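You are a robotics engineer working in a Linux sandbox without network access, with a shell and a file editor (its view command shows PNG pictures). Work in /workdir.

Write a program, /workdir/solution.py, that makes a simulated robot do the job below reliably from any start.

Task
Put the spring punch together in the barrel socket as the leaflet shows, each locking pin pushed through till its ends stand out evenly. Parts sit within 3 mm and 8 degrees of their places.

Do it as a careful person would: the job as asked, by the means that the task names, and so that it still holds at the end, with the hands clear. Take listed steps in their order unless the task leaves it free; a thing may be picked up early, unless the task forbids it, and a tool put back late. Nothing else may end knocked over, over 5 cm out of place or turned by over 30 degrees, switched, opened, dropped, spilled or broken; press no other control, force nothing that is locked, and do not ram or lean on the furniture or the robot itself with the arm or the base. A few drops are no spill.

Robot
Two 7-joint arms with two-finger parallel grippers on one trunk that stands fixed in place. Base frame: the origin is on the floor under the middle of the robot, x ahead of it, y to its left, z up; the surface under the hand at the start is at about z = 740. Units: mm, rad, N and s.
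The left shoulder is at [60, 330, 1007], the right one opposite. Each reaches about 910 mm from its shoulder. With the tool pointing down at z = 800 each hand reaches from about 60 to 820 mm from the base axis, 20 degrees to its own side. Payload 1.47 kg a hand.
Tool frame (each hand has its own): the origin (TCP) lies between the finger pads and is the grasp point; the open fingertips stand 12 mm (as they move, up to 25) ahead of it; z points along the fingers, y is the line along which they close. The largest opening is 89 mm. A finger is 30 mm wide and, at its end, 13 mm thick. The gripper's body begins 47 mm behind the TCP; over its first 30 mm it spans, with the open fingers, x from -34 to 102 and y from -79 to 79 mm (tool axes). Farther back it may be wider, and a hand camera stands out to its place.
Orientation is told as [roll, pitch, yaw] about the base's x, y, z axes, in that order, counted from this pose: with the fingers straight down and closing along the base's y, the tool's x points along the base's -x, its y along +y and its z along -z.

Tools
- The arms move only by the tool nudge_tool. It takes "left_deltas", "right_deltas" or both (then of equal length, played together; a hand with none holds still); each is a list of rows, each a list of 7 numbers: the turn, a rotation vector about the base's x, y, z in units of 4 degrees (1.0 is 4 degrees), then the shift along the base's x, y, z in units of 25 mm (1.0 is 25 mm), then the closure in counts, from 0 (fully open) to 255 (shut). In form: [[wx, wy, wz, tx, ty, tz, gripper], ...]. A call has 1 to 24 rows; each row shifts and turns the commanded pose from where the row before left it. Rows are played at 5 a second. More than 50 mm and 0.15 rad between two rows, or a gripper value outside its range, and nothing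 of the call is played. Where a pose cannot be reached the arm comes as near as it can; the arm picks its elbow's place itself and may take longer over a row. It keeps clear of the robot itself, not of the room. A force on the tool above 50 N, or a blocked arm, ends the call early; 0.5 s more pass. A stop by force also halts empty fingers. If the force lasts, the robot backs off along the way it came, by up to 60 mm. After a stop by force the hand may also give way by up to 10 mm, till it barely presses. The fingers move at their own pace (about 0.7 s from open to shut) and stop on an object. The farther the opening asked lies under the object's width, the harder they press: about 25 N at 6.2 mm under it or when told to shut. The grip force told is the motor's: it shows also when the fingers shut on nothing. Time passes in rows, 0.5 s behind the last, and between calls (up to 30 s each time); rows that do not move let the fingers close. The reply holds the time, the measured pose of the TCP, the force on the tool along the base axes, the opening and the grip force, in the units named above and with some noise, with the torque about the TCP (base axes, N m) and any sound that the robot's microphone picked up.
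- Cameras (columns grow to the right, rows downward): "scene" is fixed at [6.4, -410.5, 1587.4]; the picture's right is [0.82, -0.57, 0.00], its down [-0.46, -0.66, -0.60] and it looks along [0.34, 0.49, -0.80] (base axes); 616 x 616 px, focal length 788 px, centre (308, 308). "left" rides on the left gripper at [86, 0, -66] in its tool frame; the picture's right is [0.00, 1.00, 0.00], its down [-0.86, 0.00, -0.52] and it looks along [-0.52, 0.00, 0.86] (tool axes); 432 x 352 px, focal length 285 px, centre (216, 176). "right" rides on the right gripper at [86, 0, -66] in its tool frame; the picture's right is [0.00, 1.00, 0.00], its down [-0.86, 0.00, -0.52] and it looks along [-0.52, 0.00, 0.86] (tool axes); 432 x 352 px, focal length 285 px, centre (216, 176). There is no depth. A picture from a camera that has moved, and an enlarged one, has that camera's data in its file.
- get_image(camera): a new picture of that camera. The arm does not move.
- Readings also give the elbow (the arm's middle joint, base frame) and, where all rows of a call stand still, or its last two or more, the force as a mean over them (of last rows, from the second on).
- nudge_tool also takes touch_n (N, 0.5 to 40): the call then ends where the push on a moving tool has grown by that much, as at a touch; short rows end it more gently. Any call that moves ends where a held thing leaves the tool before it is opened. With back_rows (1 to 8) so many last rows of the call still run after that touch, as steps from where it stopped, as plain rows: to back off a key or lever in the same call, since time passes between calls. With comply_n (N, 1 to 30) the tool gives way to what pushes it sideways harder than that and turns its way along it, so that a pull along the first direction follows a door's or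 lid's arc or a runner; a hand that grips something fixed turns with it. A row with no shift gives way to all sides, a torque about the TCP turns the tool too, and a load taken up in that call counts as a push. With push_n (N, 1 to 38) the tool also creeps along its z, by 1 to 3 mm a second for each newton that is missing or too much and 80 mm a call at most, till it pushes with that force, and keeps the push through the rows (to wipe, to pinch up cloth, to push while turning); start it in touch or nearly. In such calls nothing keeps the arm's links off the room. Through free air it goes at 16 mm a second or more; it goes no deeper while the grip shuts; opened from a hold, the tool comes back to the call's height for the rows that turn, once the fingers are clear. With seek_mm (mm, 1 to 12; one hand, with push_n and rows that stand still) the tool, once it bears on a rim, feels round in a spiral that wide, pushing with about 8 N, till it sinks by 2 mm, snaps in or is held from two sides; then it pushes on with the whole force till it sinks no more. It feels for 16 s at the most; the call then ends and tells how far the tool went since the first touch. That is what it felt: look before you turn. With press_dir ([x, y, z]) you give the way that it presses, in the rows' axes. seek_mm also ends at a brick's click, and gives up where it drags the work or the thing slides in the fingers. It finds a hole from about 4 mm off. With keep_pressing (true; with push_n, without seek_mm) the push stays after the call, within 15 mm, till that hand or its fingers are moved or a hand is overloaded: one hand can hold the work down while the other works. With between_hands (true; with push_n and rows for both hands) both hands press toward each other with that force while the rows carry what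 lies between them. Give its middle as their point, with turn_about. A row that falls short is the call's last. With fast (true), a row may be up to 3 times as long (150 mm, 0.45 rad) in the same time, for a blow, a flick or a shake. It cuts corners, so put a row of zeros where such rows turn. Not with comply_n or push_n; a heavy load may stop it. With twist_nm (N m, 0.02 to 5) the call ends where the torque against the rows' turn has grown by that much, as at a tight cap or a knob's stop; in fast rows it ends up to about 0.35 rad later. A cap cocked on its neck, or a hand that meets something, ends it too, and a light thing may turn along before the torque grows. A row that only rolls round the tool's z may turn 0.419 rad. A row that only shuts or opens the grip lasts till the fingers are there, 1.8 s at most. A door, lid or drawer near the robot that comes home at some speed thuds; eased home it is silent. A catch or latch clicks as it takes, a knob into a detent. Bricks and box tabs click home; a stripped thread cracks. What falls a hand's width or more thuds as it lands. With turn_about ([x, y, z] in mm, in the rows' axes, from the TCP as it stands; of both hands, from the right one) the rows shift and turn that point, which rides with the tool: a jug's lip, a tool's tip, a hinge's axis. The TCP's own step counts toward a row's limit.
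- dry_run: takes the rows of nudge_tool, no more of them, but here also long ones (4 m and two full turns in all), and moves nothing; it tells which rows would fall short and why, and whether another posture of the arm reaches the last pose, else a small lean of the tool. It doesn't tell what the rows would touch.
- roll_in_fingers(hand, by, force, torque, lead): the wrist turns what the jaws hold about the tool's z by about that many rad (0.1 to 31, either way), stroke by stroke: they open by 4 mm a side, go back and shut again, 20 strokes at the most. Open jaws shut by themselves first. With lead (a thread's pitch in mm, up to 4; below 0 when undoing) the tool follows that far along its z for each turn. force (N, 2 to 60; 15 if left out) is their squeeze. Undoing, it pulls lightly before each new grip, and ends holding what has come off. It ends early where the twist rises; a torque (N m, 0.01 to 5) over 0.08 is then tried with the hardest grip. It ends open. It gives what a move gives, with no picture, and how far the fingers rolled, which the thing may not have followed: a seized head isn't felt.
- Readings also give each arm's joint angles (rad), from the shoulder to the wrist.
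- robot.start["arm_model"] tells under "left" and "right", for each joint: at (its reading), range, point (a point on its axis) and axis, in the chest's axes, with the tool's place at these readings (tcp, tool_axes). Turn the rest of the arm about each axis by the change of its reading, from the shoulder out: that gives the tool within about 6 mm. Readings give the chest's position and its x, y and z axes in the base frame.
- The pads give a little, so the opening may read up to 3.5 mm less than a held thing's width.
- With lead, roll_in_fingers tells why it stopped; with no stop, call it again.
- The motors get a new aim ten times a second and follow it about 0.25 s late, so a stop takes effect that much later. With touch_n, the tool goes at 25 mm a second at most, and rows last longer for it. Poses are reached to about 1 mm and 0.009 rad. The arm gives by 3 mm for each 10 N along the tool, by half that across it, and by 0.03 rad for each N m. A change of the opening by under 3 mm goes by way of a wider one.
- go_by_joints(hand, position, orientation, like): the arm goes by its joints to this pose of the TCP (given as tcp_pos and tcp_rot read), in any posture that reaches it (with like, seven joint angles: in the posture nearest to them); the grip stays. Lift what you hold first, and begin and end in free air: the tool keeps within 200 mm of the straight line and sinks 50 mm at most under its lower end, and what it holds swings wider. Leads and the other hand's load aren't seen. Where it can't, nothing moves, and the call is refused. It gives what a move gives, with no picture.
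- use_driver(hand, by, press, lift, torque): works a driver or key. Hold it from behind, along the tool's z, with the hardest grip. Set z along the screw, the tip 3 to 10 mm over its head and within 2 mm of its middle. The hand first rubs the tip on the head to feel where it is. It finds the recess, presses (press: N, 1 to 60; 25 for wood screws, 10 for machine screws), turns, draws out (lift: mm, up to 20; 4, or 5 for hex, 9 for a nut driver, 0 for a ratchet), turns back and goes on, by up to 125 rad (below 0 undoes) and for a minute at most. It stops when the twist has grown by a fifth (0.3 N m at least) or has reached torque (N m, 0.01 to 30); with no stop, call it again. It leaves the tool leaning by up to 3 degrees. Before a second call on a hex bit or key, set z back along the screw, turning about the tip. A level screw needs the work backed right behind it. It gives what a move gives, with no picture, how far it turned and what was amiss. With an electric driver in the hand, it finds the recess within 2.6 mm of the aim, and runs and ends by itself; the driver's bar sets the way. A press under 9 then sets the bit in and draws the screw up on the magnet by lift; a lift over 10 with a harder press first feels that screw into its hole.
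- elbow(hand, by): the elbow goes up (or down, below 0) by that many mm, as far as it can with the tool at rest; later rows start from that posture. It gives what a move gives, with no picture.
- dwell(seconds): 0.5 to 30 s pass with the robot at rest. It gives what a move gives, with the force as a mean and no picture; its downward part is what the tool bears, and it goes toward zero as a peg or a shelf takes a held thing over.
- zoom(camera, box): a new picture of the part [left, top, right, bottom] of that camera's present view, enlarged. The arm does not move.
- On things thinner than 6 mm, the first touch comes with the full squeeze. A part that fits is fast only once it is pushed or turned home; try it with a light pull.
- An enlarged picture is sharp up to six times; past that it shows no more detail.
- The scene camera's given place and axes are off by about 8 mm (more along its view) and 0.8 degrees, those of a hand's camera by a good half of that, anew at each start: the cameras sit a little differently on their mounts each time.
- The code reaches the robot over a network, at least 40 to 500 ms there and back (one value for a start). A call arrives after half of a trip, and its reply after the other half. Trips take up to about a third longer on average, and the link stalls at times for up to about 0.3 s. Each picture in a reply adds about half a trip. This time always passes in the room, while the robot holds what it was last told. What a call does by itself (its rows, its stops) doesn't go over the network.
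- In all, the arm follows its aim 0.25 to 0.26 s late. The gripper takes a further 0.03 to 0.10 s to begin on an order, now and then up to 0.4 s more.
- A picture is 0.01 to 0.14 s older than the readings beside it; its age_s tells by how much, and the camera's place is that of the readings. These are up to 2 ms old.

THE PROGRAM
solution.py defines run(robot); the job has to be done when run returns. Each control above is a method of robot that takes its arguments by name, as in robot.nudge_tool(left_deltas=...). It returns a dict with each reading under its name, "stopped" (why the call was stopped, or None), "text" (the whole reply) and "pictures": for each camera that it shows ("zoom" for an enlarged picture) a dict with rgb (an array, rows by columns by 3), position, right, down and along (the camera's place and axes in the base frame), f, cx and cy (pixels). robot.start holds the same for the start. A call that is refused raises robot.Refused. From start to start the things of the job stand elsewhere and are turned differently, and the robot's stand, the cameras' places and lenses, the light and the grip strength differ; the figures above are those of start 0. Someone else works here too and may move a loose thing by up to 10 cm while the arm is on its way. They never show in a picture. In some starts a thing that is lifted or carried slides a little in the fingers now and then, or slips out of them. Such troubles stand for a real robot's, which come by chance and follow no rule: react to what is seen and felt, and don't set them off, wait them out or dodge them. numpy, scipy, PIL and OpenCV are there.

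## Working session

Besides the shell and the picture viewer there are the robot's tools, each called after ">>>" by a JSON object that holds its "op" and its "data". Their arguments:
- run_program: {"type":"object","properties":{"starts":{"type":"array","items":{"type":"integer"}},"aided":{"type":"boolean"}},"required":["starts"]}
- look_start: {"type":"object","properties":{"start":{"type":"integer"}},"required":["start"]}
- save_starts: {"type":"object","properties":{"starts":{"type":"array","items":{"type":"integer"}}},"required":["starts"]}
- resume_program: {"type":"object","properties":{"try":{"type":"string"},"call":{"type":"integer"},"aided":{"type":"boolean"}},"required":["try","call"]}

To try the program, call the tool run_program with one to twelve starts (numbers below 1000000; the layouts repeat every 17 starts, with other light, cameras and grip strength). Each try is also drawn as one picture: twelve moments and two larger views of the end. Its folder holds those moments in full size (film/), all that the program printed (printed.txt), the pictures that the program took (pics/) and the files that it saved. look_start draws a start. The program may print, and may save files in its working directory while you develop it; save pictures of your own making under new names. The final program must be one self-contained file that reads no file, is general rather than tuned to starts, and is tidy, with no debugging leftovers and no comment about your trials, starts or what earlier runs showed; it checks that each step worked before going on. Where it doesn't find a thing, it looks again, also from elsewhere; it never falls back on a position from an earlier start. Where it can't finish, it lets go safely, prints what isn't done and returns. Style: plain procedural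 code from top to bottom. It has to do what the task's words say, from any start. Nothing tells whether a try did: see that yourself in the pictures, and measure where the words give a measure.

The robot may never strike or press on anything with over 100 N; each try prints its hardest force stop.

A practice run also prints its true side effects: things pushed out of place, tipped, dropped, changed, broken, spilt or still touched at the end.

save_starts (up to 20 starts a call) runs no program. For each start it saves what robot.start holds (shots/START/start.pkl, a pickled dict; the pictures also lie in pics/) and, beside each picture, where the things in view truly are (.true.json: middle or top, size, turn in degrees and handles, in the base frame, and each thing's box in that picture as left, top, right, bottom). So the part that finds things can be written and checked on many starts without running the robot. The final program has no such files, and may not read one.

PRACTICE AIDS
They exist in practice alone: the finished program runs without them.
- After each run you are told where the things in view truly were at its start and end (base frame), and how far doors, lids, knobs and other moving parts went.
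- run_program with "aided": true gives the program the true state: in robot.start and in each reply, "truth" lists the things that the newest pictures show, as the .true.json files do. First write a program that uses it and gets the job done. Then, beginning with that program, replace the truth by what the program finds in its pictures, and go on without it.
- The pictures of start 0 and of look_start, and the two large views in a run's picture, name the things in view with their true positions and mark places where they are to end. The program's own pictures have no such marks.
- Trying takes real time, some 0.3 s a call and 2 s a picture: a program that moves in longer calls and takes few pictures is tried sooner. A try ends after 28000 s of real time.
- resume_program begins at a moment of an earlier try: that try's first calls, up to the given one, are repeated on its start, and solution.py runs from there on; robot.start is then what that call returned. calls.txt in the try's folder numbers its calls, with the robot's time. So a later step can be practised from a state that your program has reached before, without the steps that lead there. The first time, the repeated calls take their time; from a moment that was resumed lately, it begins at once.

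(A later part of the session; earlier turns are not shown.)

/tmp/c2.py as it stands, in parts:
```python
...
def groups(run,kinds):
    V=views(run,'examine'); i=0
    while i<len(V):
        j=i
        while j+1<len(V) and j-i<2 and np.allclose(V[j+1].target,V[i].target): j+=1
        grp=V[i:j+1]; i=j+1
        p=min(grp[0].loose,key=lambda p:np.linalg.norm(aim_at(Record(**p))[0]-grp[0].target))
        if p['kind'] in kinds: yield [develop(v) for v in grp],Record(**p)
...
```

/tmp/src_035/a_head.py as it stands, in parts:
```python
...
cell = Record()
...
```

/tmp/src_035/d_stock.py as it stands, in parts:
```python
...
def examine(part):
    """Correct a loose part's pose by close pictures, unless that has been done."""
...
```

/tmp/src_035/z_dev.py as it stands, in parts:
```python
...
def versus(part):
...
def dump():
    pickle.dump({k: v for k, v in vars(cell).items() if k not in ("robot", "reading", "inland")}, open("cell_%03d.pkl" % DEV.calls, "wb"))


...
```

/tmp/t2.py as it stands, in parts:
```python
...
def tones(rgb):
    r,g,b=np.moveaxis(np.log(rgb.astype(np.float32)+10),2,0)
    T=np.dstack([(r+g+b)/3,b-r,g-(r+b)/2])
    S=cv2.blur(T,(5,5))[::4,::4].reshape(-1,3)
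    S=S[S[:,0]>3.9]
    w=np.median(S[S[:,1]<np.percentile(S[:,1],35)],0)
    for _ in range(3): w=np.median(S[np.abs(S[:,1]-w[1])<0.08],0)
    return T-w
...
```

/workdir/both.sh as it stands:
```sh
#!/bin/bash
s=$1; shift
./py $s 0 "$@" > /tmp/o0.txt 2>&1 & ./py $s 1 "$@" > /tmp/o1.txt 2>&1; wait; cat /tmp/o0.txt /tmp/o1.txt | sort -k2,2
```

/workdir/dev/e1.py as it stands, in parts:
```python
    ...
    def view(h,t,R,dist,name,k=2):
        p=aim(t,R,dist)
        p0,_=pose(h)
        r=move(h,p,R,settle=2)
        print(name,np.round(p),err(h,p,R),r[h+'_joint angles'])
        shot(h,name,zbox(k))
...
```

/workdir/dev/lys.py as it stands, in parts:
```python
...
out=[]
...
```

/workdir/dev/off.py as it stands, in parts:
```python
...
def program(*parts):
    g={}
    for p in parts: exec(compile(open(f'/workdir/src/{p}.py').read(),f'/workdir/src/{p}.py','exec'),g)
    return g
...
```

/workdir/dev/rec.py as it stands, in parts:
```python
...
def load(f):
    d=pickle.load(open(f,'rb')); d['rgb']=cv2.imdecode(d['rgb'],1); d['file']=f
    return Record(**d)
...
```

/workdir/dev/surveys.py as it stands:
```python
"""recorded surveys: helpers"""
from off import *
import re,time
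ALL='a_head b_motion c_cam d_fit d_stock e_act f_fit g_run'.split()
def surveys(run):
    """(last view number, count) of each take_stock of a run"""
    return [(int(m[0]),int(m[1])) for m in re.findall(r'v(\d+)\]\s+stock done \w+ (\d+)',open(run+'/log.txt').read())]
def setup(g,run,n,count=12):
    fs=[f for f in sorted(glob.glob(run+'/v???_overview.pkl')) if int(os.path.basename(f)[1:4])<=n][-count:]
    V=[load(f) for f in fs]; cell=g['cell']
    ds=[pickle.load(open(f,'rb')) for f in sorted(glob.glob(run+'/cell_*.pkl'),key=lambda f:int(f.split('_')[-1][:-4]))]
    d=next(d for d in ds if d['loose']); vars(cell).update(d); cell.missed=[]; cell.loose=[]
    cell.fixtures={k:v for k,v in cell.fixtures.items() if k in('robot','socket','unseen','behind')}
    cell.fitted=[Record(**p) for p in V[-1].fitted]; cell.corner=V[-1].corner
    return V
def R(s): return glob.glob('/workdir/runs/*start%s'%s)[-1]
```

View /workdir/pics/a.png

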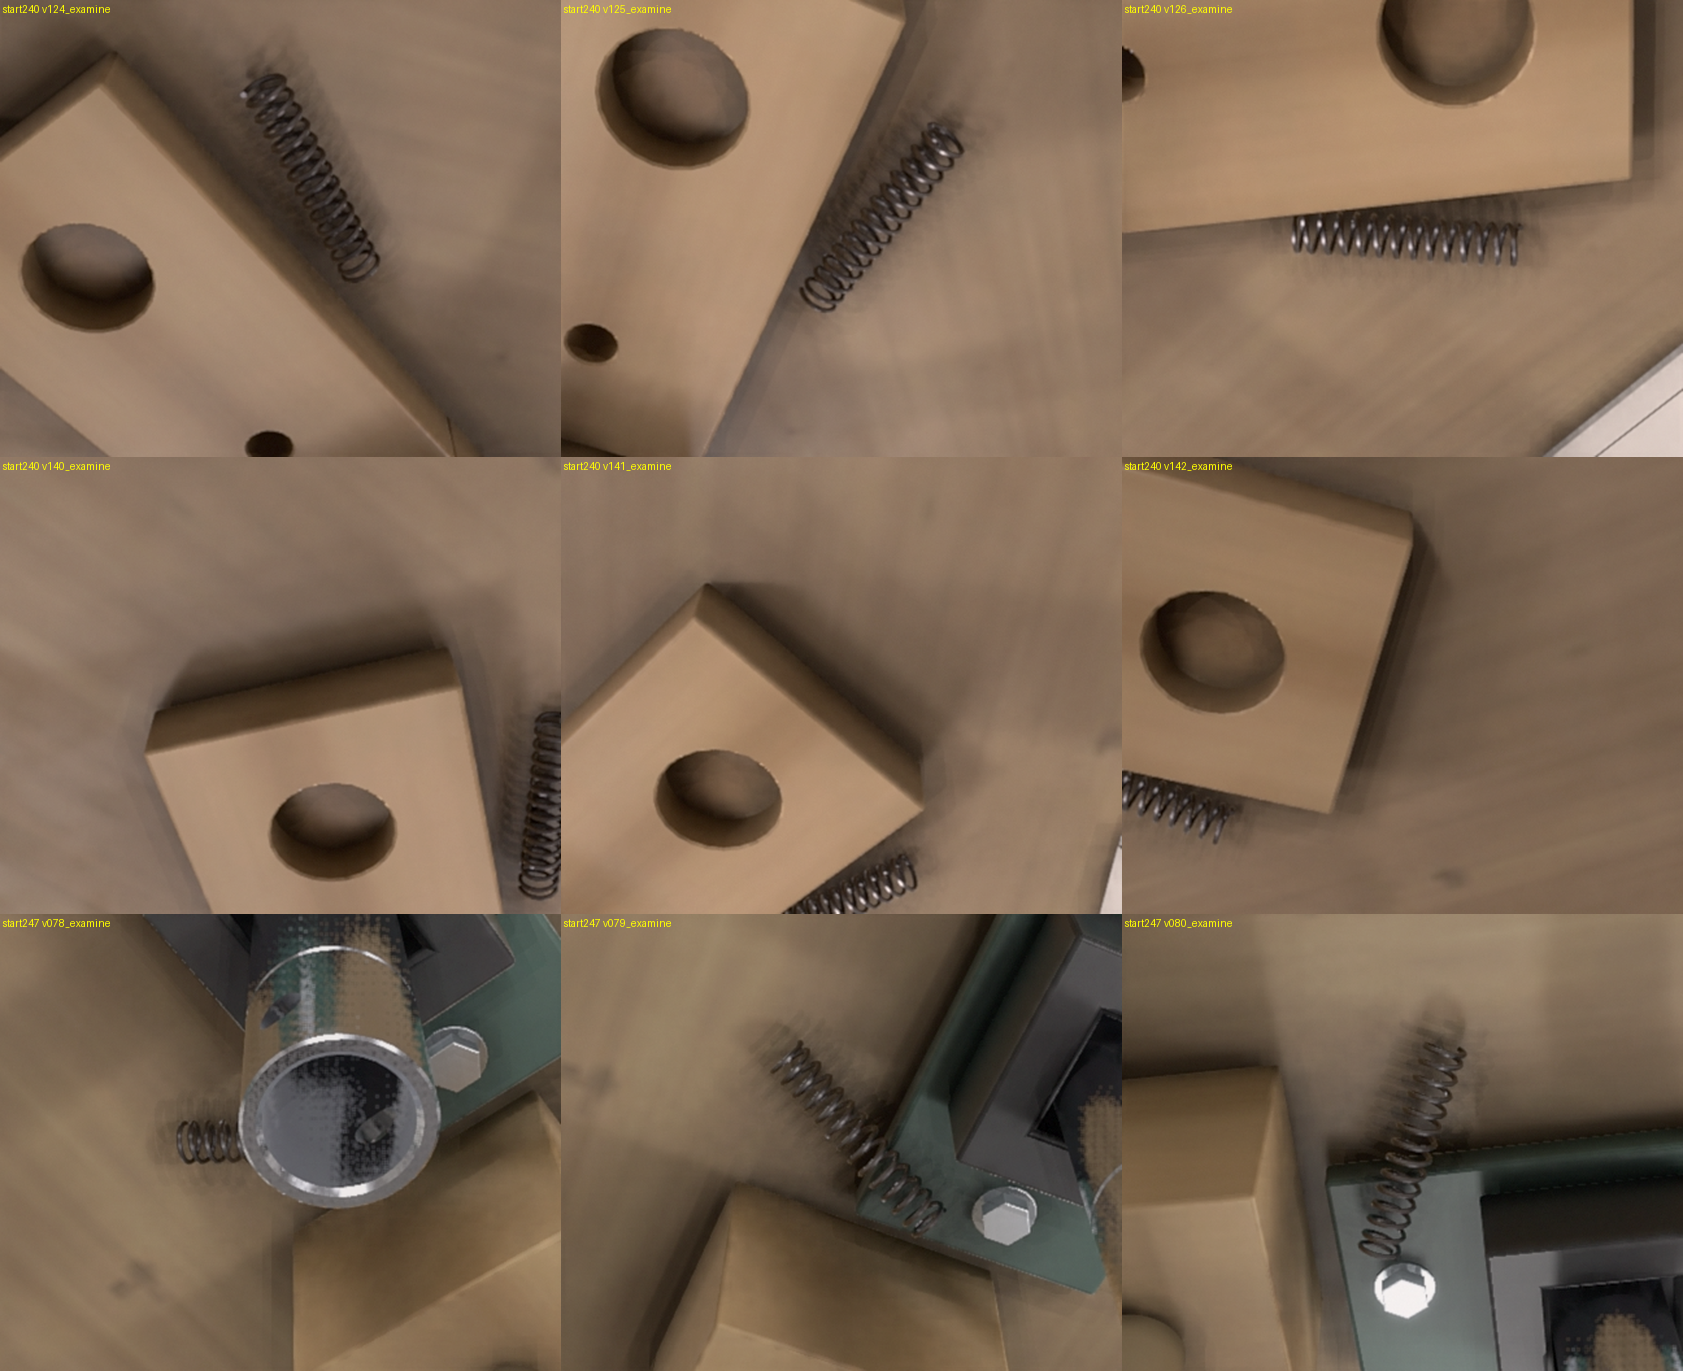

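View /workdir/pics/where.png

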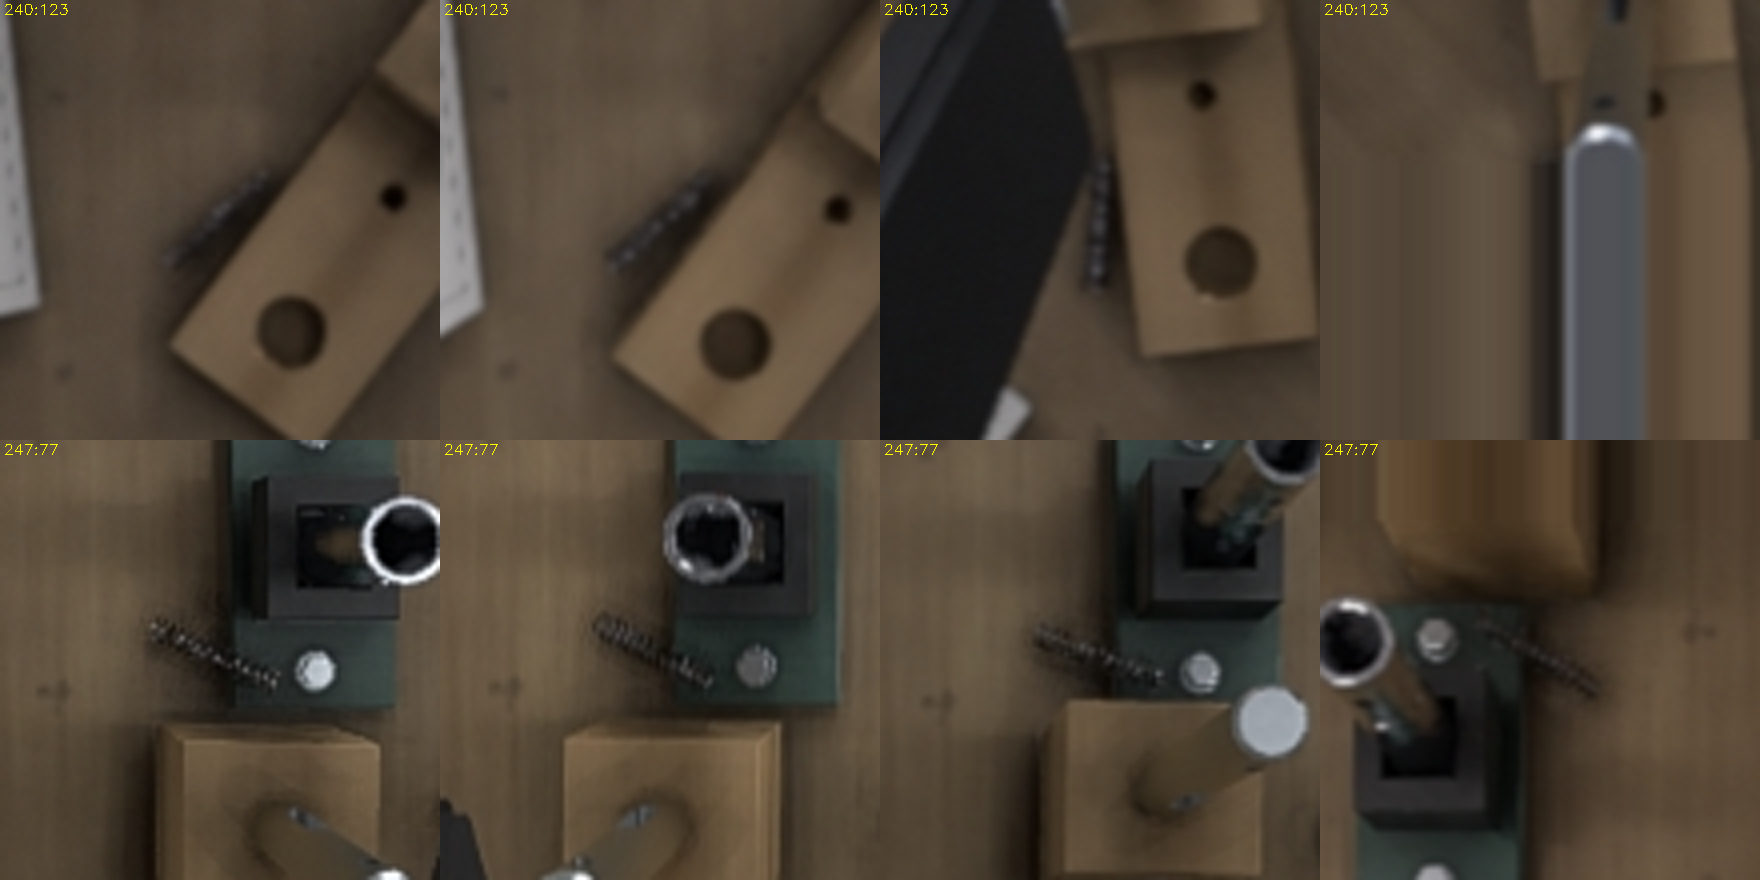

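```bash
cd /workdir; cat dev/rec.py dev/wire.py dev/lys.py; cat > dev/coilset.py <<'E'
"""collect the close views of lying springs (true and false candidates)"""
from surveys import *
g=program(*ALL); out=[]
for run in sorted(glob.glob('/workdir/runs/0[23]*')):
    fs=sorted(glob.glob(run+'/v???_examine.pkl')); groups=[]
    for f in fs:
        d=pickle.load(open(f,'rb')); n=int(os.path.basename(f)[1:4])
        if 'loose' not in d: break
        if groups and groups[-1][-1][0]==n-1 and np.allclose(groups[-1][-1][2]['target'],d['target']) and len(groups[-1])<3: groups[-1].append((n,f,d))
        else: groups.append([(n,f,d)])
    for G in groups:
        d=G[0][2]; P=[Record(**p) for p in d['loose']]
        part=min(P,key=lambda p:np.linalg.norm(g['aim_at'](p)[0]-d['target']))
        if 'spring' not in part.kind or g['stands'](part): continue
        tr={}
        for n,f,dd in G:
            for t in dd['truth']: tr[t['name'],tuple(t['centre'])]=t
        e,t=versus(part,list(tr.values()))
        cells=sorted(glob.glob(run+'/cell_*.pkl'),key=lambda f:int(f.split('_')[-1][:-4]))
        c=next((c for c in cells if int(c.split('_')[-1][:-4])>=d['call']),cells[-1])
        out.append(dict(files=[f for n,f,_ in G],part=part,truth=t,cell=c,true=t is not None and np.linalg.norm(e)<25))
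        print(run[-12:],G[0][0],part.kind,e.round(),t and t['tilt'])
pickle.dump(out,open('/workdir/dev/coilset.pkl','wb'))
E
./py dev/coilset.py
```

```text
"""offline access to recorded views"""
import pickle,glob,cv2,numpy as np,subprocess,os,sys
from types import SimpleNamespace as Record
np.set_printoptions(precision=2,suppress=True,linewidth=200)
def load(f):
    d=pickle.load(open(f,'rb')); d['rgb']=cv2.imdecode(d['rgb'],1); d['file']=f
    return Record(**d)
def views(run,*tags):
    return [load(f) for f in sorted(sum((glob.glob(f'{run}/v???_{t}.pkl') for t in tags),[]))]
RUNS=sorted(glob.glob('/workdir/runs/017_start*')+glob.glob('/workdir/runs/018_start*'))
from surveys import *
C=[c for c in pickle.load(open('/workdir/dev/lys.pkl','rb')) if c[3][0][2]>700]
seen_=set(); L=[]
for c in C:
    key=(c[0],c[2],tuple(np.round(np.array(c[3][0])/15)))
    if key in seen_ and c[2]!='outer spring': continue
    seen_.add(key); L.append(c)
VAR={'A':lambda l,b:b-1.2*l,'B':lambda l,b:b-1.2*np.minimum(l,0),'C':lambda l,b:2*b-1.0*np.minimum(l,0.1),'D':lambda l,b:np.maximum(b-1.2*l,2*b),'E':lambda l,b:2*b-0.7*l,'F':lambda l,b:2.5*b}
k=int(sys.argv[1]); names=sys.argv[2]; which=sys.argv[3] if len(sys.argv)>3 else 'spring'
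for run,n,kind,(centre,tilt) in [c for c in L if which in c[2]][k::2]:
    g=program(*ALL); cell=g['cell']; V=setup(g,'/workdir/runs/'+run,n); tr=truths(V)
    inner=g['find_part']; like=g['likeness']; out=[]
    class Done(Exception): pass
    def fp(V,kd):
        if kd!=kind:
            c=[t for t in tr if NAMES.get(t['name'])==kd and not any(np.linalg.norm(p.middle-t['centre'])<5 for p in cell.loose+cell.fitted)]
            if not c: return None
            t=c[0]; yaw,tl=np.radians([t['yaw'],t['tilt']])
            return g['new_part'](kd,np.array(t['centre'],float),g['heading'](yaw) if kd=='pin' else g['heading'](yaw-np.pi/2)*np.sin(tl)+g['Z']*np.cos(tl))
        for nm in names:
            g['likeness']=lambda t,s,f=VAR[nm]: f(t[...,0],t[...,1]) if s=='wire' else like(t,s)
            p=inner(V,kd)
            if p is None: out.append(nm+' !NONE   '); continue
            e=np.linalg.norm(p.middle-centre); sc=np.sort([g['seen'](p,[v]) for v in V])[-4:].mean()
            out.append('%s %s%3.0f/%.2f'%(nm,'!' if e>8 else ' ',e,sc))
        raise Done
    g['find_part']=fp
    try: g['take_stock'](V)
    except Done: pass
    print(kind[:3],run[4:]+':%-3d'%n,' | '.join(out),centre,flush=True)
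from surveys import *
out=[]
for run in sorted(glob.glob('/workdir/runs/0[23]*')):
    if not os.path.exists(run+'/log.txt') or int(os.path.basename(run)[:3])<21: continue
    last={}
    for n,c in surveys(run):
        if c!=12: continue
        fs=[f for f in sorted(glob.glob(run+'/v???_overview.pkl')) if int(os.path.basename(f)[1:4])<=n][-12:]
        if not fs: continue
        T={}
        for f in fs:
            for t in pickle.load(open(f,'rb'))['truth']:
                if 'spring' in t['name'] and 45<t['tilt']<135: T[t['name']]=(tuple(t['centre']),t['tilt'])
        for k,v in T.items():
            if last.get(k,(0,0))[0]!=v or last[k][1]<2:
                last[k]=(v,last[k][1]+1 if k in last and last[k][0]==v else 1); out.append((os.path.basename(run),n,k,v)); print(out[-1])
pickle.dump(out,open('/workdir/dev/lys.pkl','wb'))
023_start170 106 return spring [ -36. -312.   -1.] 115
023_start170 126 return spring [ -36. -328.   -1.] 115
023_start173 57 return spring [ 0. -2.  4.] 90
023_start173 190 outer spring [154. -81.  -2.] 90
023_start175 114 return spring [ 1. -2.  0.] 90
023_start178 104 return spring [-2. -1.  4.] 90
023_start179 74 return spring [ 1. -0. -2.] 90
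023_start179 90 return spring [0. 0. 4.] 90
023_start179 94 return spring [0. 1. 0.] 90
023_start180 56 return spring [ 3.  0. -6.] 90
023_start180 72 return spring [ 3.  0. -9.] 90
023_start180 104 return spring [ 4.  1. -5.] 90
023_start180 124 return spring [ 3.  1. -6.] 90
023_start180 140 return spring [ 2.  1. -6.] 90
023_start184 230 outer spring [ 792. -221.  738.] 90
025_start189 67 return spring [0. 1. 0.] 90
025_start190 238 outer spring [-0.  0.  0.] 90
025_start190 257 outer spring [0. 0. 0.] 90
025_start192 66 return spring [-0.  0. -1.] 114
025_start196 79 return spring [ 45. 109. -60.] 0
025_start196 180 return spring [ 44.  66. -69.] 0
025_start199 106 outer spring [1. 2. 0.] 90
025_start201 301 outer spring [ 313. -660.  748.] 90
025_start202 61 return spring [-0.  3.  0.] 90
033_start221 58 return spring [1. 0. 0.] 90
033_start221 75 return spring [1. 1. 0.] 90
033_start221 91 return spring [1. 1. 0.] 90
033_start221 108 return spring [1. 2. 0.] 90
033_start221 124 return spring [1. 0. 0.] 90
033_start221 167 outer spring [1. 0. 0.] 90
033_start222 111 outer spring [1. 0. 0.] 90
033_start223 66 return spring [ 0. -0.  0.] 90
033_start223 147 outer spring [-243.  -21.    7.] 90
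033_start223 204 outer spring [-242.  -76.    9.] 90
033_start224 56 return spring [-1. -2.  0.] 90
033_start224 121 outer spring [0. 3. 0.] 90
033_start224 124 outer spring [ 5.  9. -0.] 90
033_start224 127 outer spring [ 2. -5. -0.] 90
033_start224 130 outer spring [ 3.  7. -1.] 90
033_start224 133 outer spring [ 1. -6.  1.] 90
033_start224 151 outer spring [-0.  2.  0.] 90
033_start225 78 return spring [-1.  1.  0.] 90
033_start225 95 return spring [ 1.  2. -8.] 90
033_start226 87 return spring [-1. -0.  0.] 90
033_start227 66 return spring [1. 0. 0.] 90
033_start230 87 return spring [ 1. -0.  0.] 90
033_start230 104 return spring [1. 0. 0.] 90
033_start230 108 return spring [ 2. -0.  0.] 90
033_start230 151 outer spring [-0.  1.  0.] 90
033_start230 155 outer spring [1. 1. 0.] 90
033_start233 71 return spring [  85.   78. -158.] 0
033_start233 87 return spring [  70.   51. -155.] 0
033_start233 103 return spring [  79.  134. -157.] 0
033_start233 132 return spring [ -50.  -27. -157.] 0
033_start233 160 return spring [ -69.  -82. -150.] 0
033_start233 201 return spring [  78.  135. -155.] 0
033_start235 73 return spring [-3. -2.  0.] 90
033_start235 77 return spring [0. 1. 0.] 90
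033_start236 90 return spring [-4. 16. -1.] 117
033_start236 106 return spring [  0.   2. -10.] 117
033_start236 170 outer spring [ 0. -0.  0.] 90
033_start236 173 outer spring [-5.  7.  1.] 90
033_start236 176 outer spring [0. 7. 0.] 90
033_start236 179 outer spring [2. 6. 1.] 90
033_start236 182 outer spring [ 0.  6. -1.] 90
033_start236 200 outer spring [-1. -1.  0.] 90
033_start236 218 outer spring [-1. -1.  0.] 90
033_start236 236 outer spring [-1. -1.  0.] 90
033_start236 254 outer spring [-1. -1.  0.] 90
033_start236 272 outer spring [-0. -1.  0.] 90
033_start236 290 outer spring [ 0. -0.  0.] 90
034_start238 58 return spring [-2. -2.  0.] 90
034_start239 94 return spring [ 3. -1.  0.] 90
034_start239 98 return spring [0. 1. 0.] 90
034_start240 107 return spring [0. 0. 0.] 90
034_start240 124 return spring [-6.  4.  8.] 90
034_start240 140 return spring [-6. 69.  8.] 90
034_start240 157 return spring [-7. 70. 10.] 90
034_start240 174 return spring [-106. -206.   16.] 90
034_start240 190 return spring [-5. 69.  9.] 90
034_start240 207 return spring [-7. 70.  8.] 90
034_start240 240 return spring [-5. 69.  0.] 90
034_start241 157 return spring [2. 1. 0.] 90
034_start242 105 outer spring [0. 3. 0.] 90
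034_start243 86 return spring [-1.  1.  0.] 90
034_start243 90 return spring [ 0. -1.  0.] 90
034_start243 177 outer spring [-1. -1.  0.] 90
034_start243 181 outer spring [-3. -1.  0.] 90
034_start245 126 outer spring [0. 0. 0.] 90
034_start247 78 return spring [2. 1. 1.] 105
034_start247 95 return spring [ 28. 173.   1.] 105
034_start247 112 return spring [ 0. -1. -1.] 105
034_start247 128 return spring [ 29. 172.  -6.] 105
034_start247 160 return spring [2. 1. 2.] 105
034_start247 176 return spring [-3.  1. -6.] 105
034_start247 208 return spring [ 27. 148.   3.] 105
034_start249 96 return spring [2. 1. 0.] 90
034_start249 113 return spring [2. 1. 0.] 90
034_start249 129 return spring [1. 1. 0.] 90
034_start249 145 return spring [2. 1. 0.] 90
034_start249 161 return spring [1. 2. 0.] 90
034_start249 177 return spring [1. 1. 0.] 90
034_start249 193 return spring [1. 1. 0.] 90
034_start249 209 return spring [2. 2. 0.] 90
034_start249 225 return spring [2. 0. 0.] 90
034_start250 128 outer spring [1. 0. 0.] 90
034_start253 84 return spring [-0.  1.  0.] 90
034_start253 100 return spring [-0.  2.  0.] 90
034_start253 116 return spring [-1.  1.  0.] 90
034_start253 132 return spring [-0.  1.  0.] 90
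034_start253 148 return spring [-0.  2.  0.] 90
034_start253 164 return spring [-1.  1.  0.] 90
034_start253 248 outer spring [-0.  1.  0.] 90
034_start253 252 outer spring [ 0. -1.  0.] 90
```

```bash
cd /workdir; cat > dev/coilb.py <<'E'
"""examine() on the recorded lying springs with variants of the wire shade"""
from surveys import *
S=pickle.load(open('/workdir/dev/coilset.pkl','rb'))
g=program(*ALL); cell=g['cell']; like=g['likeness']; dev=g['develop']
def grain(view,div,pre=0.0):
    l=view.tones[...,0]
    if pre: l=cv2.GaussianBlur(l,(0,0),view.focal*pre)
    k=cv2.getStructuringElement(cv2.MORPH_RECT,(int(view.focal/div)|1,)*2)
    return cv2.morphologyEx(l,cv2.MORPH_CLOSE,k)-cv2.morphologyEx(l,cv2.MORPH_OPEN,k)
def grain2(view,div):
    l=view.tones[...,0]; s=view.focal/div
    return cv2.GaussianBlur(abs(l-cv2.GaussianBlur(l,(0,0),s)),(0,0),s)
VAR={'A':(None,lambda t:t[...,1]-1.2*t[...,0]),
 'B':(lambda v:grain(v,45),lambda t:t[...,3]),
 'C':(lambda v:grain(v,45),lambda t:g['ramp'](t[...,3],0.1,0.7)),
 'D':(lambda v:grain(v,70),lambda t:g['ramp'](t[...,3],0.1,0.7)),
 'E':(lambda v:grain2(v,300),lambda t:g['ramp'](t[...,3],0.02,0.16)),
 'F':(lambda v:grain(v,45),lambda t:0.5*(t[...,1]-1.2*t[...,0])+0.5*t[...,3]),
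 'G':(lambda v:grain(v,30),lambda t:g['ramp'](t[...,3],0.1,0.7)),
}
last=None
for i,s in list(enumerate(S))[int(sys.argv[1])::2]:
    V=[load(f) for f in s['files']]; vars(cell).update(pickle.load(open(s['cell'],'rb'))); cell.missed=[]
    for v in V: dev(v); v.base=v.tones
    o='%s %03d %s:%s %s'%('T' if s['true'] else 'F',i,s['files'][0].split('/')[-2][-3:],s['files'][0].split('/')[-1][1:4],s['part'].kind[:3])
    for nm in sys.argv[2]:
        gr,f=VAR[nm]
        for v in V: v.tones=v.base; v.tones=v.base if gr is None else np.dstack([v.base,gr(v)])
        g['likeness']=lambda t,sh: f(t) if sh=='wire' else like(t,sh)
        part=Record(**vars(s['part'])); part.examined=False; g['close_views']=lambda p:V
        inner=g['seen']; got=[]
        def spy(p,views,*a): r=inner(p,views,*a); got.append((p,r)); return r
        g['seen']=spy
        try: g['examine'](part)
        except g['Setback'] as e: pass
        g['seen']=inner; p,sc=got[-1]
        if s['true']:
            t=s['truth']; yaw,tl=np.radians([t['yaw'],t['tilt']]); ax=g['heading'](yaw-np.pi/2)*np.sin(tl)+g['Z']*np.cos(tl)
            e=np.linalg.norm(p.middle-t['centre']); a=np.degrees(np.arccos(min(1,abs(ax@p.axis))))
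            o+=' | %s%s%4.1f %2.0f %.2f'%(nm,'!' if e>3 or a>6 or sc<.12 else ' ',e,a,sc)
        else: o+=' | %s%s        %.2f'%(nm,'!' if sc>=.12 else ' ',sc)
    print(o,flush=True)
E
time ./both.sh dev/coilb.py ABCDEF > /tmp/cb.txt; sort /tmp/cb.txt; for n in A B C D E F; do echo $n $(grep "^T" /tmp/cb.txt | grep -c "$n!") $(grep "^F" /tmp/cb.txt | grep -c "$n!"); done
```

```text
F 000 170:106 ret | A         0.09 | B         0.02 | C         0.02 | D         0.02 | E         0.06 | F         0.06
F 001 170:126 ret | A!        0.20 | B         0.03 | C         0.09 | D         0.00 | E         0.01 | F         0.06
F 003 173:190 out | A         0.09 | B         0.06 | C         0.10 | D         0.02 | E         0.04 | F         0.10
F 014 184:230 out | A         0.06 | B         0.05 | C         0.00 | D         0.04 | E         0.01 | F         0.03
F 019 196:079 ret | A         0.11 | B         0.00 | C         0.00 | D         0.00 | E         0.01 | F         0.07
F 020 196:180 ret | A         0.04 | B         0.00 | C         0.00 | D         0.00 | E         0.05 | F         0.02
F 022 201:301 out | A         0.11 | B         0.01 | C         0.01 | D         0.01 | E         0.00 | F         0.05
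F 032 223:147 out | A         0.03 | B         0.00 | C         0.00 | D         0.00 | E         0.00 | F         0.02
F 033 223:204 out | A         0.02 | B         0.00 | C         0.00 | D         0.00 | E         0.00 | F         0.01
F 050 233:071 ret | A         0.01 | B         0.00 | C         0.00 | D         0.00 | E         0.00 | F         0.01
F 051 233:087 ret | A         0.07 | B         0.01 | C         0.00 | D         0.00 | E         0.02 | F         0.05
F 052 233:103 ret | A!        0.13 | B         0.01 | C         0.00 | D         0.00 | E         0.04 | F         0.09
F 053 233:132 ret | A         0.10 | B         0.01 | C         0.02 | D         0.01 | E         0.01 | F         0.03
F 054 233:160 ret | A         0.05 | B         0.04 | C         0.06 | D         0.06 | E         0.01 | F         0.06
F 055 233:201 ret | A         0.10 | B         0.00 | C         0.00 | D         0.00 | E         0.01 | F         0.06
F 076 240:140 ret | A!        0.17 | B         0.00 | C         0.00 | D         0.00 | E         0.03 | F         0.12
F 077 240:157 ret | A!        0.16 | B         0.00 | C         0.00 | D         0.00 | E         0.02 | F         0.10
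F 078 240:174 ret | A         0.12 | B         0.04 | C         0.05 | D         0.05 | E         0.03 | F         0.07
F 079 240:190 ret | A!        0.15 | B         0.00 | C         0.00 | D         0.00 | E         0.03 | F         0.11
F 080 240:207 ret | A!        0.16 | B         0.01 | C         0.00 | D         0.00 | E         0.06 | F         0.09
F 081 240:240 ret | A!        0.15 | B         0.00 | C         0.00 | D         0.00 | E         0.03 | F         0.10
F 090 247:095 ret | A!        0.14 | B         0.01 | C         0.00 | D         0.00 | E         0.02 | F         0.08
F 092 247:128 ret | A         0.06 | B         0.01 | C         0.00 | D         0.00 | E         0.02 | F         0.02
F 095 247:208 ret | A         0.06 | B         0.00 | C         0.00 | D         0.00 | E         0.00 | F         0.04
T 002 173:057 ret | A! 4.0  1 0.38 | B! 4.0  1 0.52 | C! 4.2  0 0.51 | D! 4.1  0 0.43 | E! 4.2  1 0.43 | F! 4.0  1 0.45
T 004 175:114 ret | A  0.8  0 0.59 | B  0.4  1 0.59 | C  0.4  1 0.77 | D  0.4  2 0.67 | E  0.3  1 0.66 | F  0.6  1 0.57
T 005 178:104 ret | A! 4.2  2 0.24 | B! 4.1  1 0.29 | C! 4.1  1 0.29 | D! 4.1  0 0.27 | E! 4.2  2 0.19 | F! 4.1  1 0.24
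T 006 179:074 ret | A! 3.4  2 0.36 | B! 3.4  1 0.39 | C! 4.1  1 0.09 | D! 4.1  1 0.12 | E! 4.0  2 0.25 | F! 3.4  2 0.38
T 007 179:090 ret | A! 4.1  1 0.10 | B! 3.3  3 0.50 | C! 4.0  1 0.05 | D! 3.3  1 0.58 | E! 4.1  1 0.07 | F! 4.2  2 0.44
T 008 179:094 ret | A  0.6  0 0.56 | B  0.6  0 0.87 | C  0.5  0 0.68 | D  0.5  0 0.74 | E  0.6  0 0.62 | F  0.6  0 0.72
T 009 180:056 ret | A! 4.0  3 0.35 | B! 3.4  2 0.38 | C! 3.3  2 0.51 | D! 3.3  2 0.50 | E! 4.2  2 0.16 | F! 3.6  3 0.36
T 010 180:072 ret | A! 4.4  1 0.15 | B! 4.3  1 0.17 | C! 4.5  0 0.13 | D! 4.5  0 0.16 | E! 4.6  1 0.25 | F! 4.4  0 0.15
T 011 180:104 ret | A! 3.5  7 0.40 | B! 4.2  0 0.15 | C! 4.2  1 0.25 | D! 4.3  0 0.24 | E! 4.1  1 0.27 | F! 3.4  6 0.37
T 012 180:124 ret | A! 4.5  1 0.30 | B! 4.2  1 0.25 | C! 4.5  1 0.27 | D! 4.4  1 0.29 | E! 4.1  0 0.29 | F! 4.3  1 0.27
T 013 180:140 ret | A! 4.8  1 0.24 | B! 4.6  1 0.23 | C! 4.8  1 0.36 | D! 4.7  0 0.34 | E! 4.4  1 0.31 | F! 4.7  1 0.21
T 015 189:067 ret | A  0.5  0 0.54 | B  0.4  0 0.58 | C  0.3  0 0.64 | D  0.3  0 0.73 | E  0.8  1 0.59 | F  0.4  0 0.56
T 016 190:238 out | A  0.3  1 0.39 | B  0.3  1 0.28 | C  0.4  0 0.43 | D  0.4  0 0.36 | E  0.6  1 0.32 | F  0.3  1 0.35
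T 017 190:257 out | A  0.8  1 0.37 | B  0.9  1 0.21 | C  0.9  1 0.34 | D  1.0  1 0.29 | E  0.7  2 0.32 | F  0.8  1 0.29
T 018 192:066 ret | A! 3.0 72 0.41 | B! 2.1 73 0.58 | C! 2.1 73 0.72 | D! 2.4 73 0.73 | E! 1.1 73 0.59 | F! 2.6 72 0.47
T 021 199:106 out | A  0.7  1 0.27 | B  0.7  1 0.23 | C  0.7  1 0.36 | D  0.6  1 0.28 | E  1.0  0 0.31 | F  0.7  1 0.25
T 023 202:061 ret | A  0.7  0 0.36 | B  0.7  0 0.40 | C  0.1  0 0.50 | D  0.1  0 0.47 | E  0.8  1 0.38 | F  0.7  0 0.37
T 024 221:058 ret | A  0.3  0 0.42 | B  0.6  1 0.46 | C  0.5  0 0.56 | D  0.6  0 0.58 | E  0.4  1 0.44 | F  0.5  0 0.39
T 025 221:075 ret | A  0.7  1 0.44 | B  0.9  0 0.46 | C  0.8  0 0.56 | D  0.9  0 0.62 | E  0.1  1 0.45 | F  0.9  0 0.45
T 026 221:091 ret | A  1.1  1 0.49 | B  1.1  2 0.56 | C  0.9  1 0.61 | D  0.9  0 0.64 | E  0.2  1 0.42 | F  1.2  1 0.50
T 027 221:108 ret | A  1.8  1 0.47 | B  1.5  0 0.46 | C  1.3  1 0.60 | D  1.4  0 0.60 | E  0.6  0 0.46 | F  1.7  0 0.44
T 028 221:124 ret | A  0.8  1 0.31 | B  0.9  1 0.47 | C  0.8  0 0.56 | D  0.8  1 0.59 | E  0.8  2 0.38 | F  0.9  1 0.40
T 029 221:167 out | A  0.8  0 0.35 | B  1.0  1 0.32 | C  0.9  1 0.49 | D  0.9  1 0.44 | E  0.4  0 0.39 | F  0.8  0 0.33
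T 030 222:111 out | A  1.5  0 0.37 | B  1.6  1 0.22 | C  1.6  1 0.36 | D  1.4  1 0.28 | E  1.4  1 0.32 | F  1.6  0 0.31
T 031 223:066 ret | A  0.1  0 0.59 | B  0.9  0 0.53 | C  0.8  1 0.68 | D  0.9  1 0.62 | E  0.6  0 0.56 | F  0.7  0 0.57
T 034 224:056 ret | A  0.5  2 0.44 | B  0.3  1 0.71 | C  0.1  0 0.43 | D  0.3  1 0.60 | E  0.3  0 0.44 | F  0.3  1 0.57
T 035 224:121 out | A  1.6  0 0.32 | B  1.6  0 0.30 | C  1.8  0 0.24 | D  1.7  1 0.26 | E  0.8  1 0.15 | F  1.5  0 0.30
T 036 224:124 out | A  1.3  0 0.23 | B  1.4  1 0.21 | C  1.4  0 0.16 | D  1.4  0 0.22 | E! 0.7  1 0.11 | F  1.4  0 0.23
T 037 224:127 out | A  0.6  1 0.23 | B  1.2  1 0.21 | C  1.4  0 0.27 | D  1.5  1 0.26 | E  1.0  0 0.19 | F  0.7  1 0.23
T 038 224:130 out | A  0.8  1 0.33 | B  0.9  0 0.23 | C  0.9  0 0.18 | D  1.0  0 0.22 | E! 1.4  2 0.11 | F  0.8  0 0.30
T 039 224:133 out | A  1.4  0 0.25 | B  0.2  1 0.28 | C  0.5  1 0.27 | D  0.8  1 0.32 | E  0.4  1 0.21 | F  0.9  1 0.28
T 040 224:151 out | A  1.4  0 0.34 | B  1.2  1 0.47 | C  1.2  1 0.54 | D  1.2  1 0.65 | E  1.2  0 0.55 | F  1.3  1 0.44
T 041 225:078 ret | A  0.8  3 0.71 | B  0.8  3 0.74 | C  1.0  3 0.70 | D  1.0  3 0.68 | E  1.7  1 0.53 | F  0.8  3 0.70
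T 042 225:095 ret | A  0.5  0 0.58 | B  0.6  1 0.71 | C  0.8  2 0.70 | D  0.8  1 0.71 | E  1.2  1 0.55 | F  0.6  0 0.64
T 043 226:087 ret | A  0.3  0 0.56 | B  0.3  2 0.51 | C  0.4  0 0.63 | D  0.6  0 0.63 | E  0.8  1 0.44 | F  0.5  1 0.55
T 044 227:066 ret | A  1.0  0 0.45 | B  1.0  0 0.49 | C  0.9  0 0.68 | D  0.9  0 0.69 | E  0.5  0 0.55 | F  1.0  0 0.46
T 045 230:087 ret | A  0.7  1 0.66 | B  0.8  0 0.67 | C  0.9  0 0.80 | D  0.9  1 0.73 | E  0.7  0 0.64 | F  0.7  1 0.66
T 046 230:104 ret | A  0.8  1 0.67 | B  0.5  2 0.76 | C  0.6  1 0.75 | D  0.6  2 0.82 | E  0.2  0 0.67 | F  0.7  1 0.71
T 047 230:108 ret | A  1.2  1 0.55 | B  1.0  0 0.56 | C  0.8  0 0.79 | D  0.8  1 0.76 | E  0.7  1 0.66 | F  1.0  1 0.61
T 048 230:151 out | A  0.6  2 0.14 | B  0.4  2 0.18 | C  0.5  1 0.29 | D  0.5  1 0.31 | E  0.5  1 0.26 | F  0.6  2 0.14
T 049 230:155 out | A  0.8  0 0.37 | B  1.0  0 0.29 | C  0.9  0 0.45 | D  0.9  0 0.44 | E  0.7  0 0.39 | F  0.9  0 0.33
T 056 235:073 ret | A! 3.9  0 0.34 | B  2.0  0 0.27 | C  1.1  1 0.38 | D  1.0  1 0.37 | E  0.8  1 0.32 | F  1.0  1 0.27
T 057 235:077 ret | A  1.7  2 0.50 | B  1.6  1 0.49 | C  1.8  1 0.74 | D  1.7  1 0.57 | E  1.6  0 0.52 | F  1.6  2 0.51
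T 058 236:090 ret | A!20.0 71 0.07 | B!23.9 71 0.02 | C!18.2 74 0.00 | D!18.6 75 0.00 | E!20.8 71 0.02 | F!21.2 71 0.07
T 059 236:106 ret | A! 0.6 54 0.31 | B! 0.9 55 0.60 | C! 0.8 54 0.51 | D! 0.7 54 0.55 | E! 1.4 51 0.38 | F! 0.7 54 0.44
T 060 236:170 out | A  0.6  1 0.50 | B  0.8  1 0.54 | C  0.7  2 0.60 | D  0.6  1 0.69 | E  0.9  0 0.63 | F  0.8  1 0.52
T 061 236:173 out | A  1.0  2 0.47 | B  1.0  1 0.47 | C  1.1  2 0.53 | D  1.1  2 0.62 | E  0.7  1 0.56 | F  1.0  2 0.46
T 062 236:176 out | A  1.1  2 0.41 | B  1.0  0 0.40 | C  1.1  0 0.48 | D  1.3  2 0.57 | E  0.9  0 0.53 | F  1.0  1 0.41
T 063 236:179 out | A  0.7  0 0.49 | B  0.9  1 0.49 | C  0.6  2 0.54 | D  0.6  1 0.60 | E  0.7  0 0.62 | F  0.9  1 0.49
T 064 236:182 out | A  1.2  0 0.47 | B  1.3  0 0.50 | C  1.4  1 0.61 | D  1.3  1 0.66 | E  1.0  0 0.60 | F  1.2  0 0.50
T 065 236:200 out | A  1.4  0 0.33 | B  1.3  0 0.41 | C  1.4  1 0.50 | D  1.4  1 0.48 | E  0.9  0 0.52 | F  1.4  0 0.33
T 066 236:218 out | A  0.9  0 0.34 | B  0.9  1 0.36 | C  0.9  1 0.50 | D  0.9  0 0.48 | E  0.4  0 0.45 | F  0.9  0 0.34
T 067 236:236 out | A  1.2  0 0.42 | B  1.0  0 0.44 | C  1.5  1 0.50 | D  1.6  1 0.49 | E  0.7  0 0.53 | F  1.1  0 0.43
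T 068 236:254 out | A  1.3  1 0.43 | B  1.4  1 0.38 | C  1.3  1 0.51 | D  1.3  1 0.55 | E  1.0  1 0.48 | F  1.3  1 0.39
T 069 236:272 out | A  1.2  1 0.34 | B  1.2  0 0.36 | C  1.2  1 0.50 | D  1.2  1 0.47 | E  0.5  0 0.50 | F  1.1  1 0.35
T 070 236:290 out | A  1.4  1 0.36 | B  1.2  0 0.44 | C  1.4  1 0.52 | D  1.4  1 0.49 | E  0.8  1 0.55 | F  1.4  1 0.36
T 071 238:058 ret | A  2.5  0 0.20 | B  1.9  0 0.23 | C  1.0  2 0.28 | D  1.0  0 0.38 | E  1.2  1 0.36 | F  2.6  1 0.21
T 072 239:094 ret | A  0.6  0 0.49 | B  0.3  0 0.50 | C  0.2  0 0.60 | D  0.6  0 0.64 | E  0.2  1 0.48 | F  0.5  0 0.50
T 073 239:098 ret | A  0.6  1 0.58 | B  0.6  1 0.59 | C  0.6  1 0.73 | D  0.6  1 0.77 | E  1.0  1 0.65 | F  0.6  1 0.59
T 074 240:107 ret | A  0.7  0 0.62 | B  0.6  0 0.56 | C  0.7  0 0.74 | D  0.7  0 0.60 | E  0.9  0 0.57 | F  0.7  0 0.58
T 075 240:124 ret | A!12.8 12 0.11 | B  0.5  1 0.42 | C  0.5  1 0.53 | D  0.4  1 0.55 | E! 3.9 13 0.02 | F! 3.6 14 0.12
T 082 241:157 ret | A  0.6  3 0.51 | B  0.6  2 0.57 | C  0.9  1 0.65 | D  0.8  1 0.66 | E  0.6  1 0.47 | F  0.6  2 0.53
T 083 242:105 out | A  0.4  1 0.30 | B  0.3  0 0.28 | C  0.3  1 0.44 | D  0.3  1 0.40 | E  0.5  1 0.37 | F  0.3  0 0.29
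T 084 243:086 ret | A  0.9  5 0.30 | B  0.8  4 0.44 | C  0.1  1 0.21 | D  1.0  1 0.33 | E  0.5  1 0.33 | F  0.8  4 0.36
T 085 243:090 ret | A  0.7  0 0.65 | B  0.7  1 0.52 | C  0.3  1 0.72 | D  0.4  2 0.63 | E  0.6  0 0.56 | F  0.7  0 0.57
T 086 243:177 out | A  1.0  0 0.23 | B  0.9  0 0.30 | C  1.0  0 0.40 | D  0.9  1 0.43 | E  1.6  0 0.35 | F  0.9  1 0.26
T 087 243:181 out | A  0.4  0 0.49 | B  0.4  1 0.46 | C  0.3  1 0.60 | D  0.3  0 0.66 | E  1.0  0 0.52 | F  0.4  0 0.48
T 088 245:126 out | A  1.1  1 0.45 | B  1.1  1 0.40 | C  1.1  1 0.60 | D  1.1  0 0.55 | E  0.5  0 0.53 | F  1.1  1 0.42
T 089 247:078 ret | A! 1.8 40 0.14 | B! 0.8 35 0.21 | C! 1.5 38 0.20 | D! 1.0 36 0.24 | E! 1.1 30 0.24 | F! 1.3 38 0.16
T 091 247:112 ret | A! 2.1 35 0.14 | B! 2.7 32 0.30 | C! 1.7 34 0.31 | D! 1.8 34 0.36 | E! 0.4 34 0.29 | F! 2.7 32 0.20
T 093 247:160 ret | A! 0.6 37 0.14 | B! 2.1 39 0.23 | C! 0.8 34 0.25 | D! 0.7 33 0.35 | E! 0.8 32 0.26 | F! 1.0 37 0.17
T 094 247:176 ret | A! 7.9 54 0.10 | B! 9.2 51 0.03 | C!11.3 54 0.05 | D! 9.0 51 0.01 | E!13.0 55 0.03 | F! 8.2 52 0.06
T 096 249:096 ret | A  0.7  2 0.34 | B  0.9  0 0.37 | C  0.8  0 0.51 | D  0.8  1 0.51 | E  1.2  0 0.46 | F  0.9  1 0.39
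T 097 249:113 ret | A  0.5  0 0.34 | B  0.2  0 0.47 | C  0.5  0 0.60 | D  0.4  0 0.65 | E  1.6  0 0.50 | F  0.4  0 0.41
T 098 249:129 ret | A  0.5  0 0.38 | B  0.5  1 0.45 | C  0.8  1 0.57 | D  0.7  1 0.59 | E  1.0  0 0.50 | F  0.7  0 0.42
T 099 249:145 ret | A  0.7  1 0.38 | B  0.8  1 0.46 | C  0.8  0 0.55 | D  0.9  1 0.61 | E  0.7  0 0.53 | F  0.8  1 0.43
T 100 249:161 ret | A  0.6  0 0.42 | B  0.7  0 0.56 | C  0.7  1 0.68 | D  0.6  1 0.71 | E  1.4  0 0.53 | F  0.6  0 0.48
T 101 249:177 ret | A  0.5  0 0.37 | B  0.6  1 0.47 | C  0.5  0 0.59 | D  0.5  1 0.59 | E  0.7  0 0.45 | F  0.6  0 0.41
T 102 249:193 ret | A  0.6  1 0.42 | B  0.6  1 0.47 | C  0.9  1 0.56 | D  0.9  1 0.63 | E  1.6  1 0.50 | F  0.6  1 0.43
T 103 249:209 ret | A  0.4  0 0.45 | B  0.5  0 0.52 | C  0.4  0 0.62 | D  0.3  0 0.68 | E  1.1  0 0.55 | F  0.4  0 0.49
T 104 249:225 ret | A  0.7  2 0.36 | B  0.7  1 0.45 | C  0.9  0 0.58 | D  0.8  1 0.60 | E  1.2  0 0.41 | F  0.7  1 0.41
T 105 250:128 out | A  0.2  1 0.45 | B  0.2  2 0.33 | C  0.2  1 0.54 | D  0.2  0 0.51 | E  0.8  0 0.48 | F  0.2  1 0.40
T 106 253:084 ret | A  0.5  0 0.41 | B  0.4  0 0.40 | C  0.3  0 0.45 | D  0.4  0 0.50 | E  0.6  1 0.33 | F  0.5  0 0.40
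T 107 253:100 ret | A  0.8  1 0.46 | B  0.8  3 0.46 | C  0.7  0 0.45 | D  0.8  0 0.60 | E  1.4  0 0.41 | F  0.8  1 0.44
T 108 253:116 ret | A  0.8  0 0.44 | B  0.6  0 0.45 | C  0.7  0 0.42 | D  0.7  0 0.58 | E  1.3  0 0.38 | F  0.7  0 0.45
T 109 253:132 ret | A  1.6  6 0.41 | B  1.2  3 0.45 | C  0.9  0 0.44 | D  0.9  1 0.58 | E  1.0  0 0.38 | F  1.3  3 0.46
T 110 253:148 ret | A! 2.1  7 0.40 | B  1.8  4 0.43 | C  0.7  0 0.43 | D  0.8  0 0.54 | E  0.7  1 0.37 | F! 2.1  7 0.38
T 111 253:164 ret | A  0.5  0 0.40 | B  0.5  0 0.39 | C  0.5  0 0.45 | D  0.5  0 0.52 | E  0.8  0 0.33 | F  0.5  0 0.41
T 112 253:248 out | A  0.5  2 0.18 | B  0.9  3 0.18 | C  0.6  2 0.28 | D  0.6  2 0.23 | E  0.3  2 0.20 | F  0.6  2 0.19
T 113 253:252 out | A  1.0  1 0.44 | B  0.9  2 0.41 | C  0.9  2 0.62 | D  0.9  2 0.60 | E  0.5  0 0.53 | F  1.0  2 0.42
A 19 8
B 16 0
C 16 0
D 16 0
E 19 0
F 18 0
real	1m37.723s
user	3m9.623s
sys	0m1.829s
```

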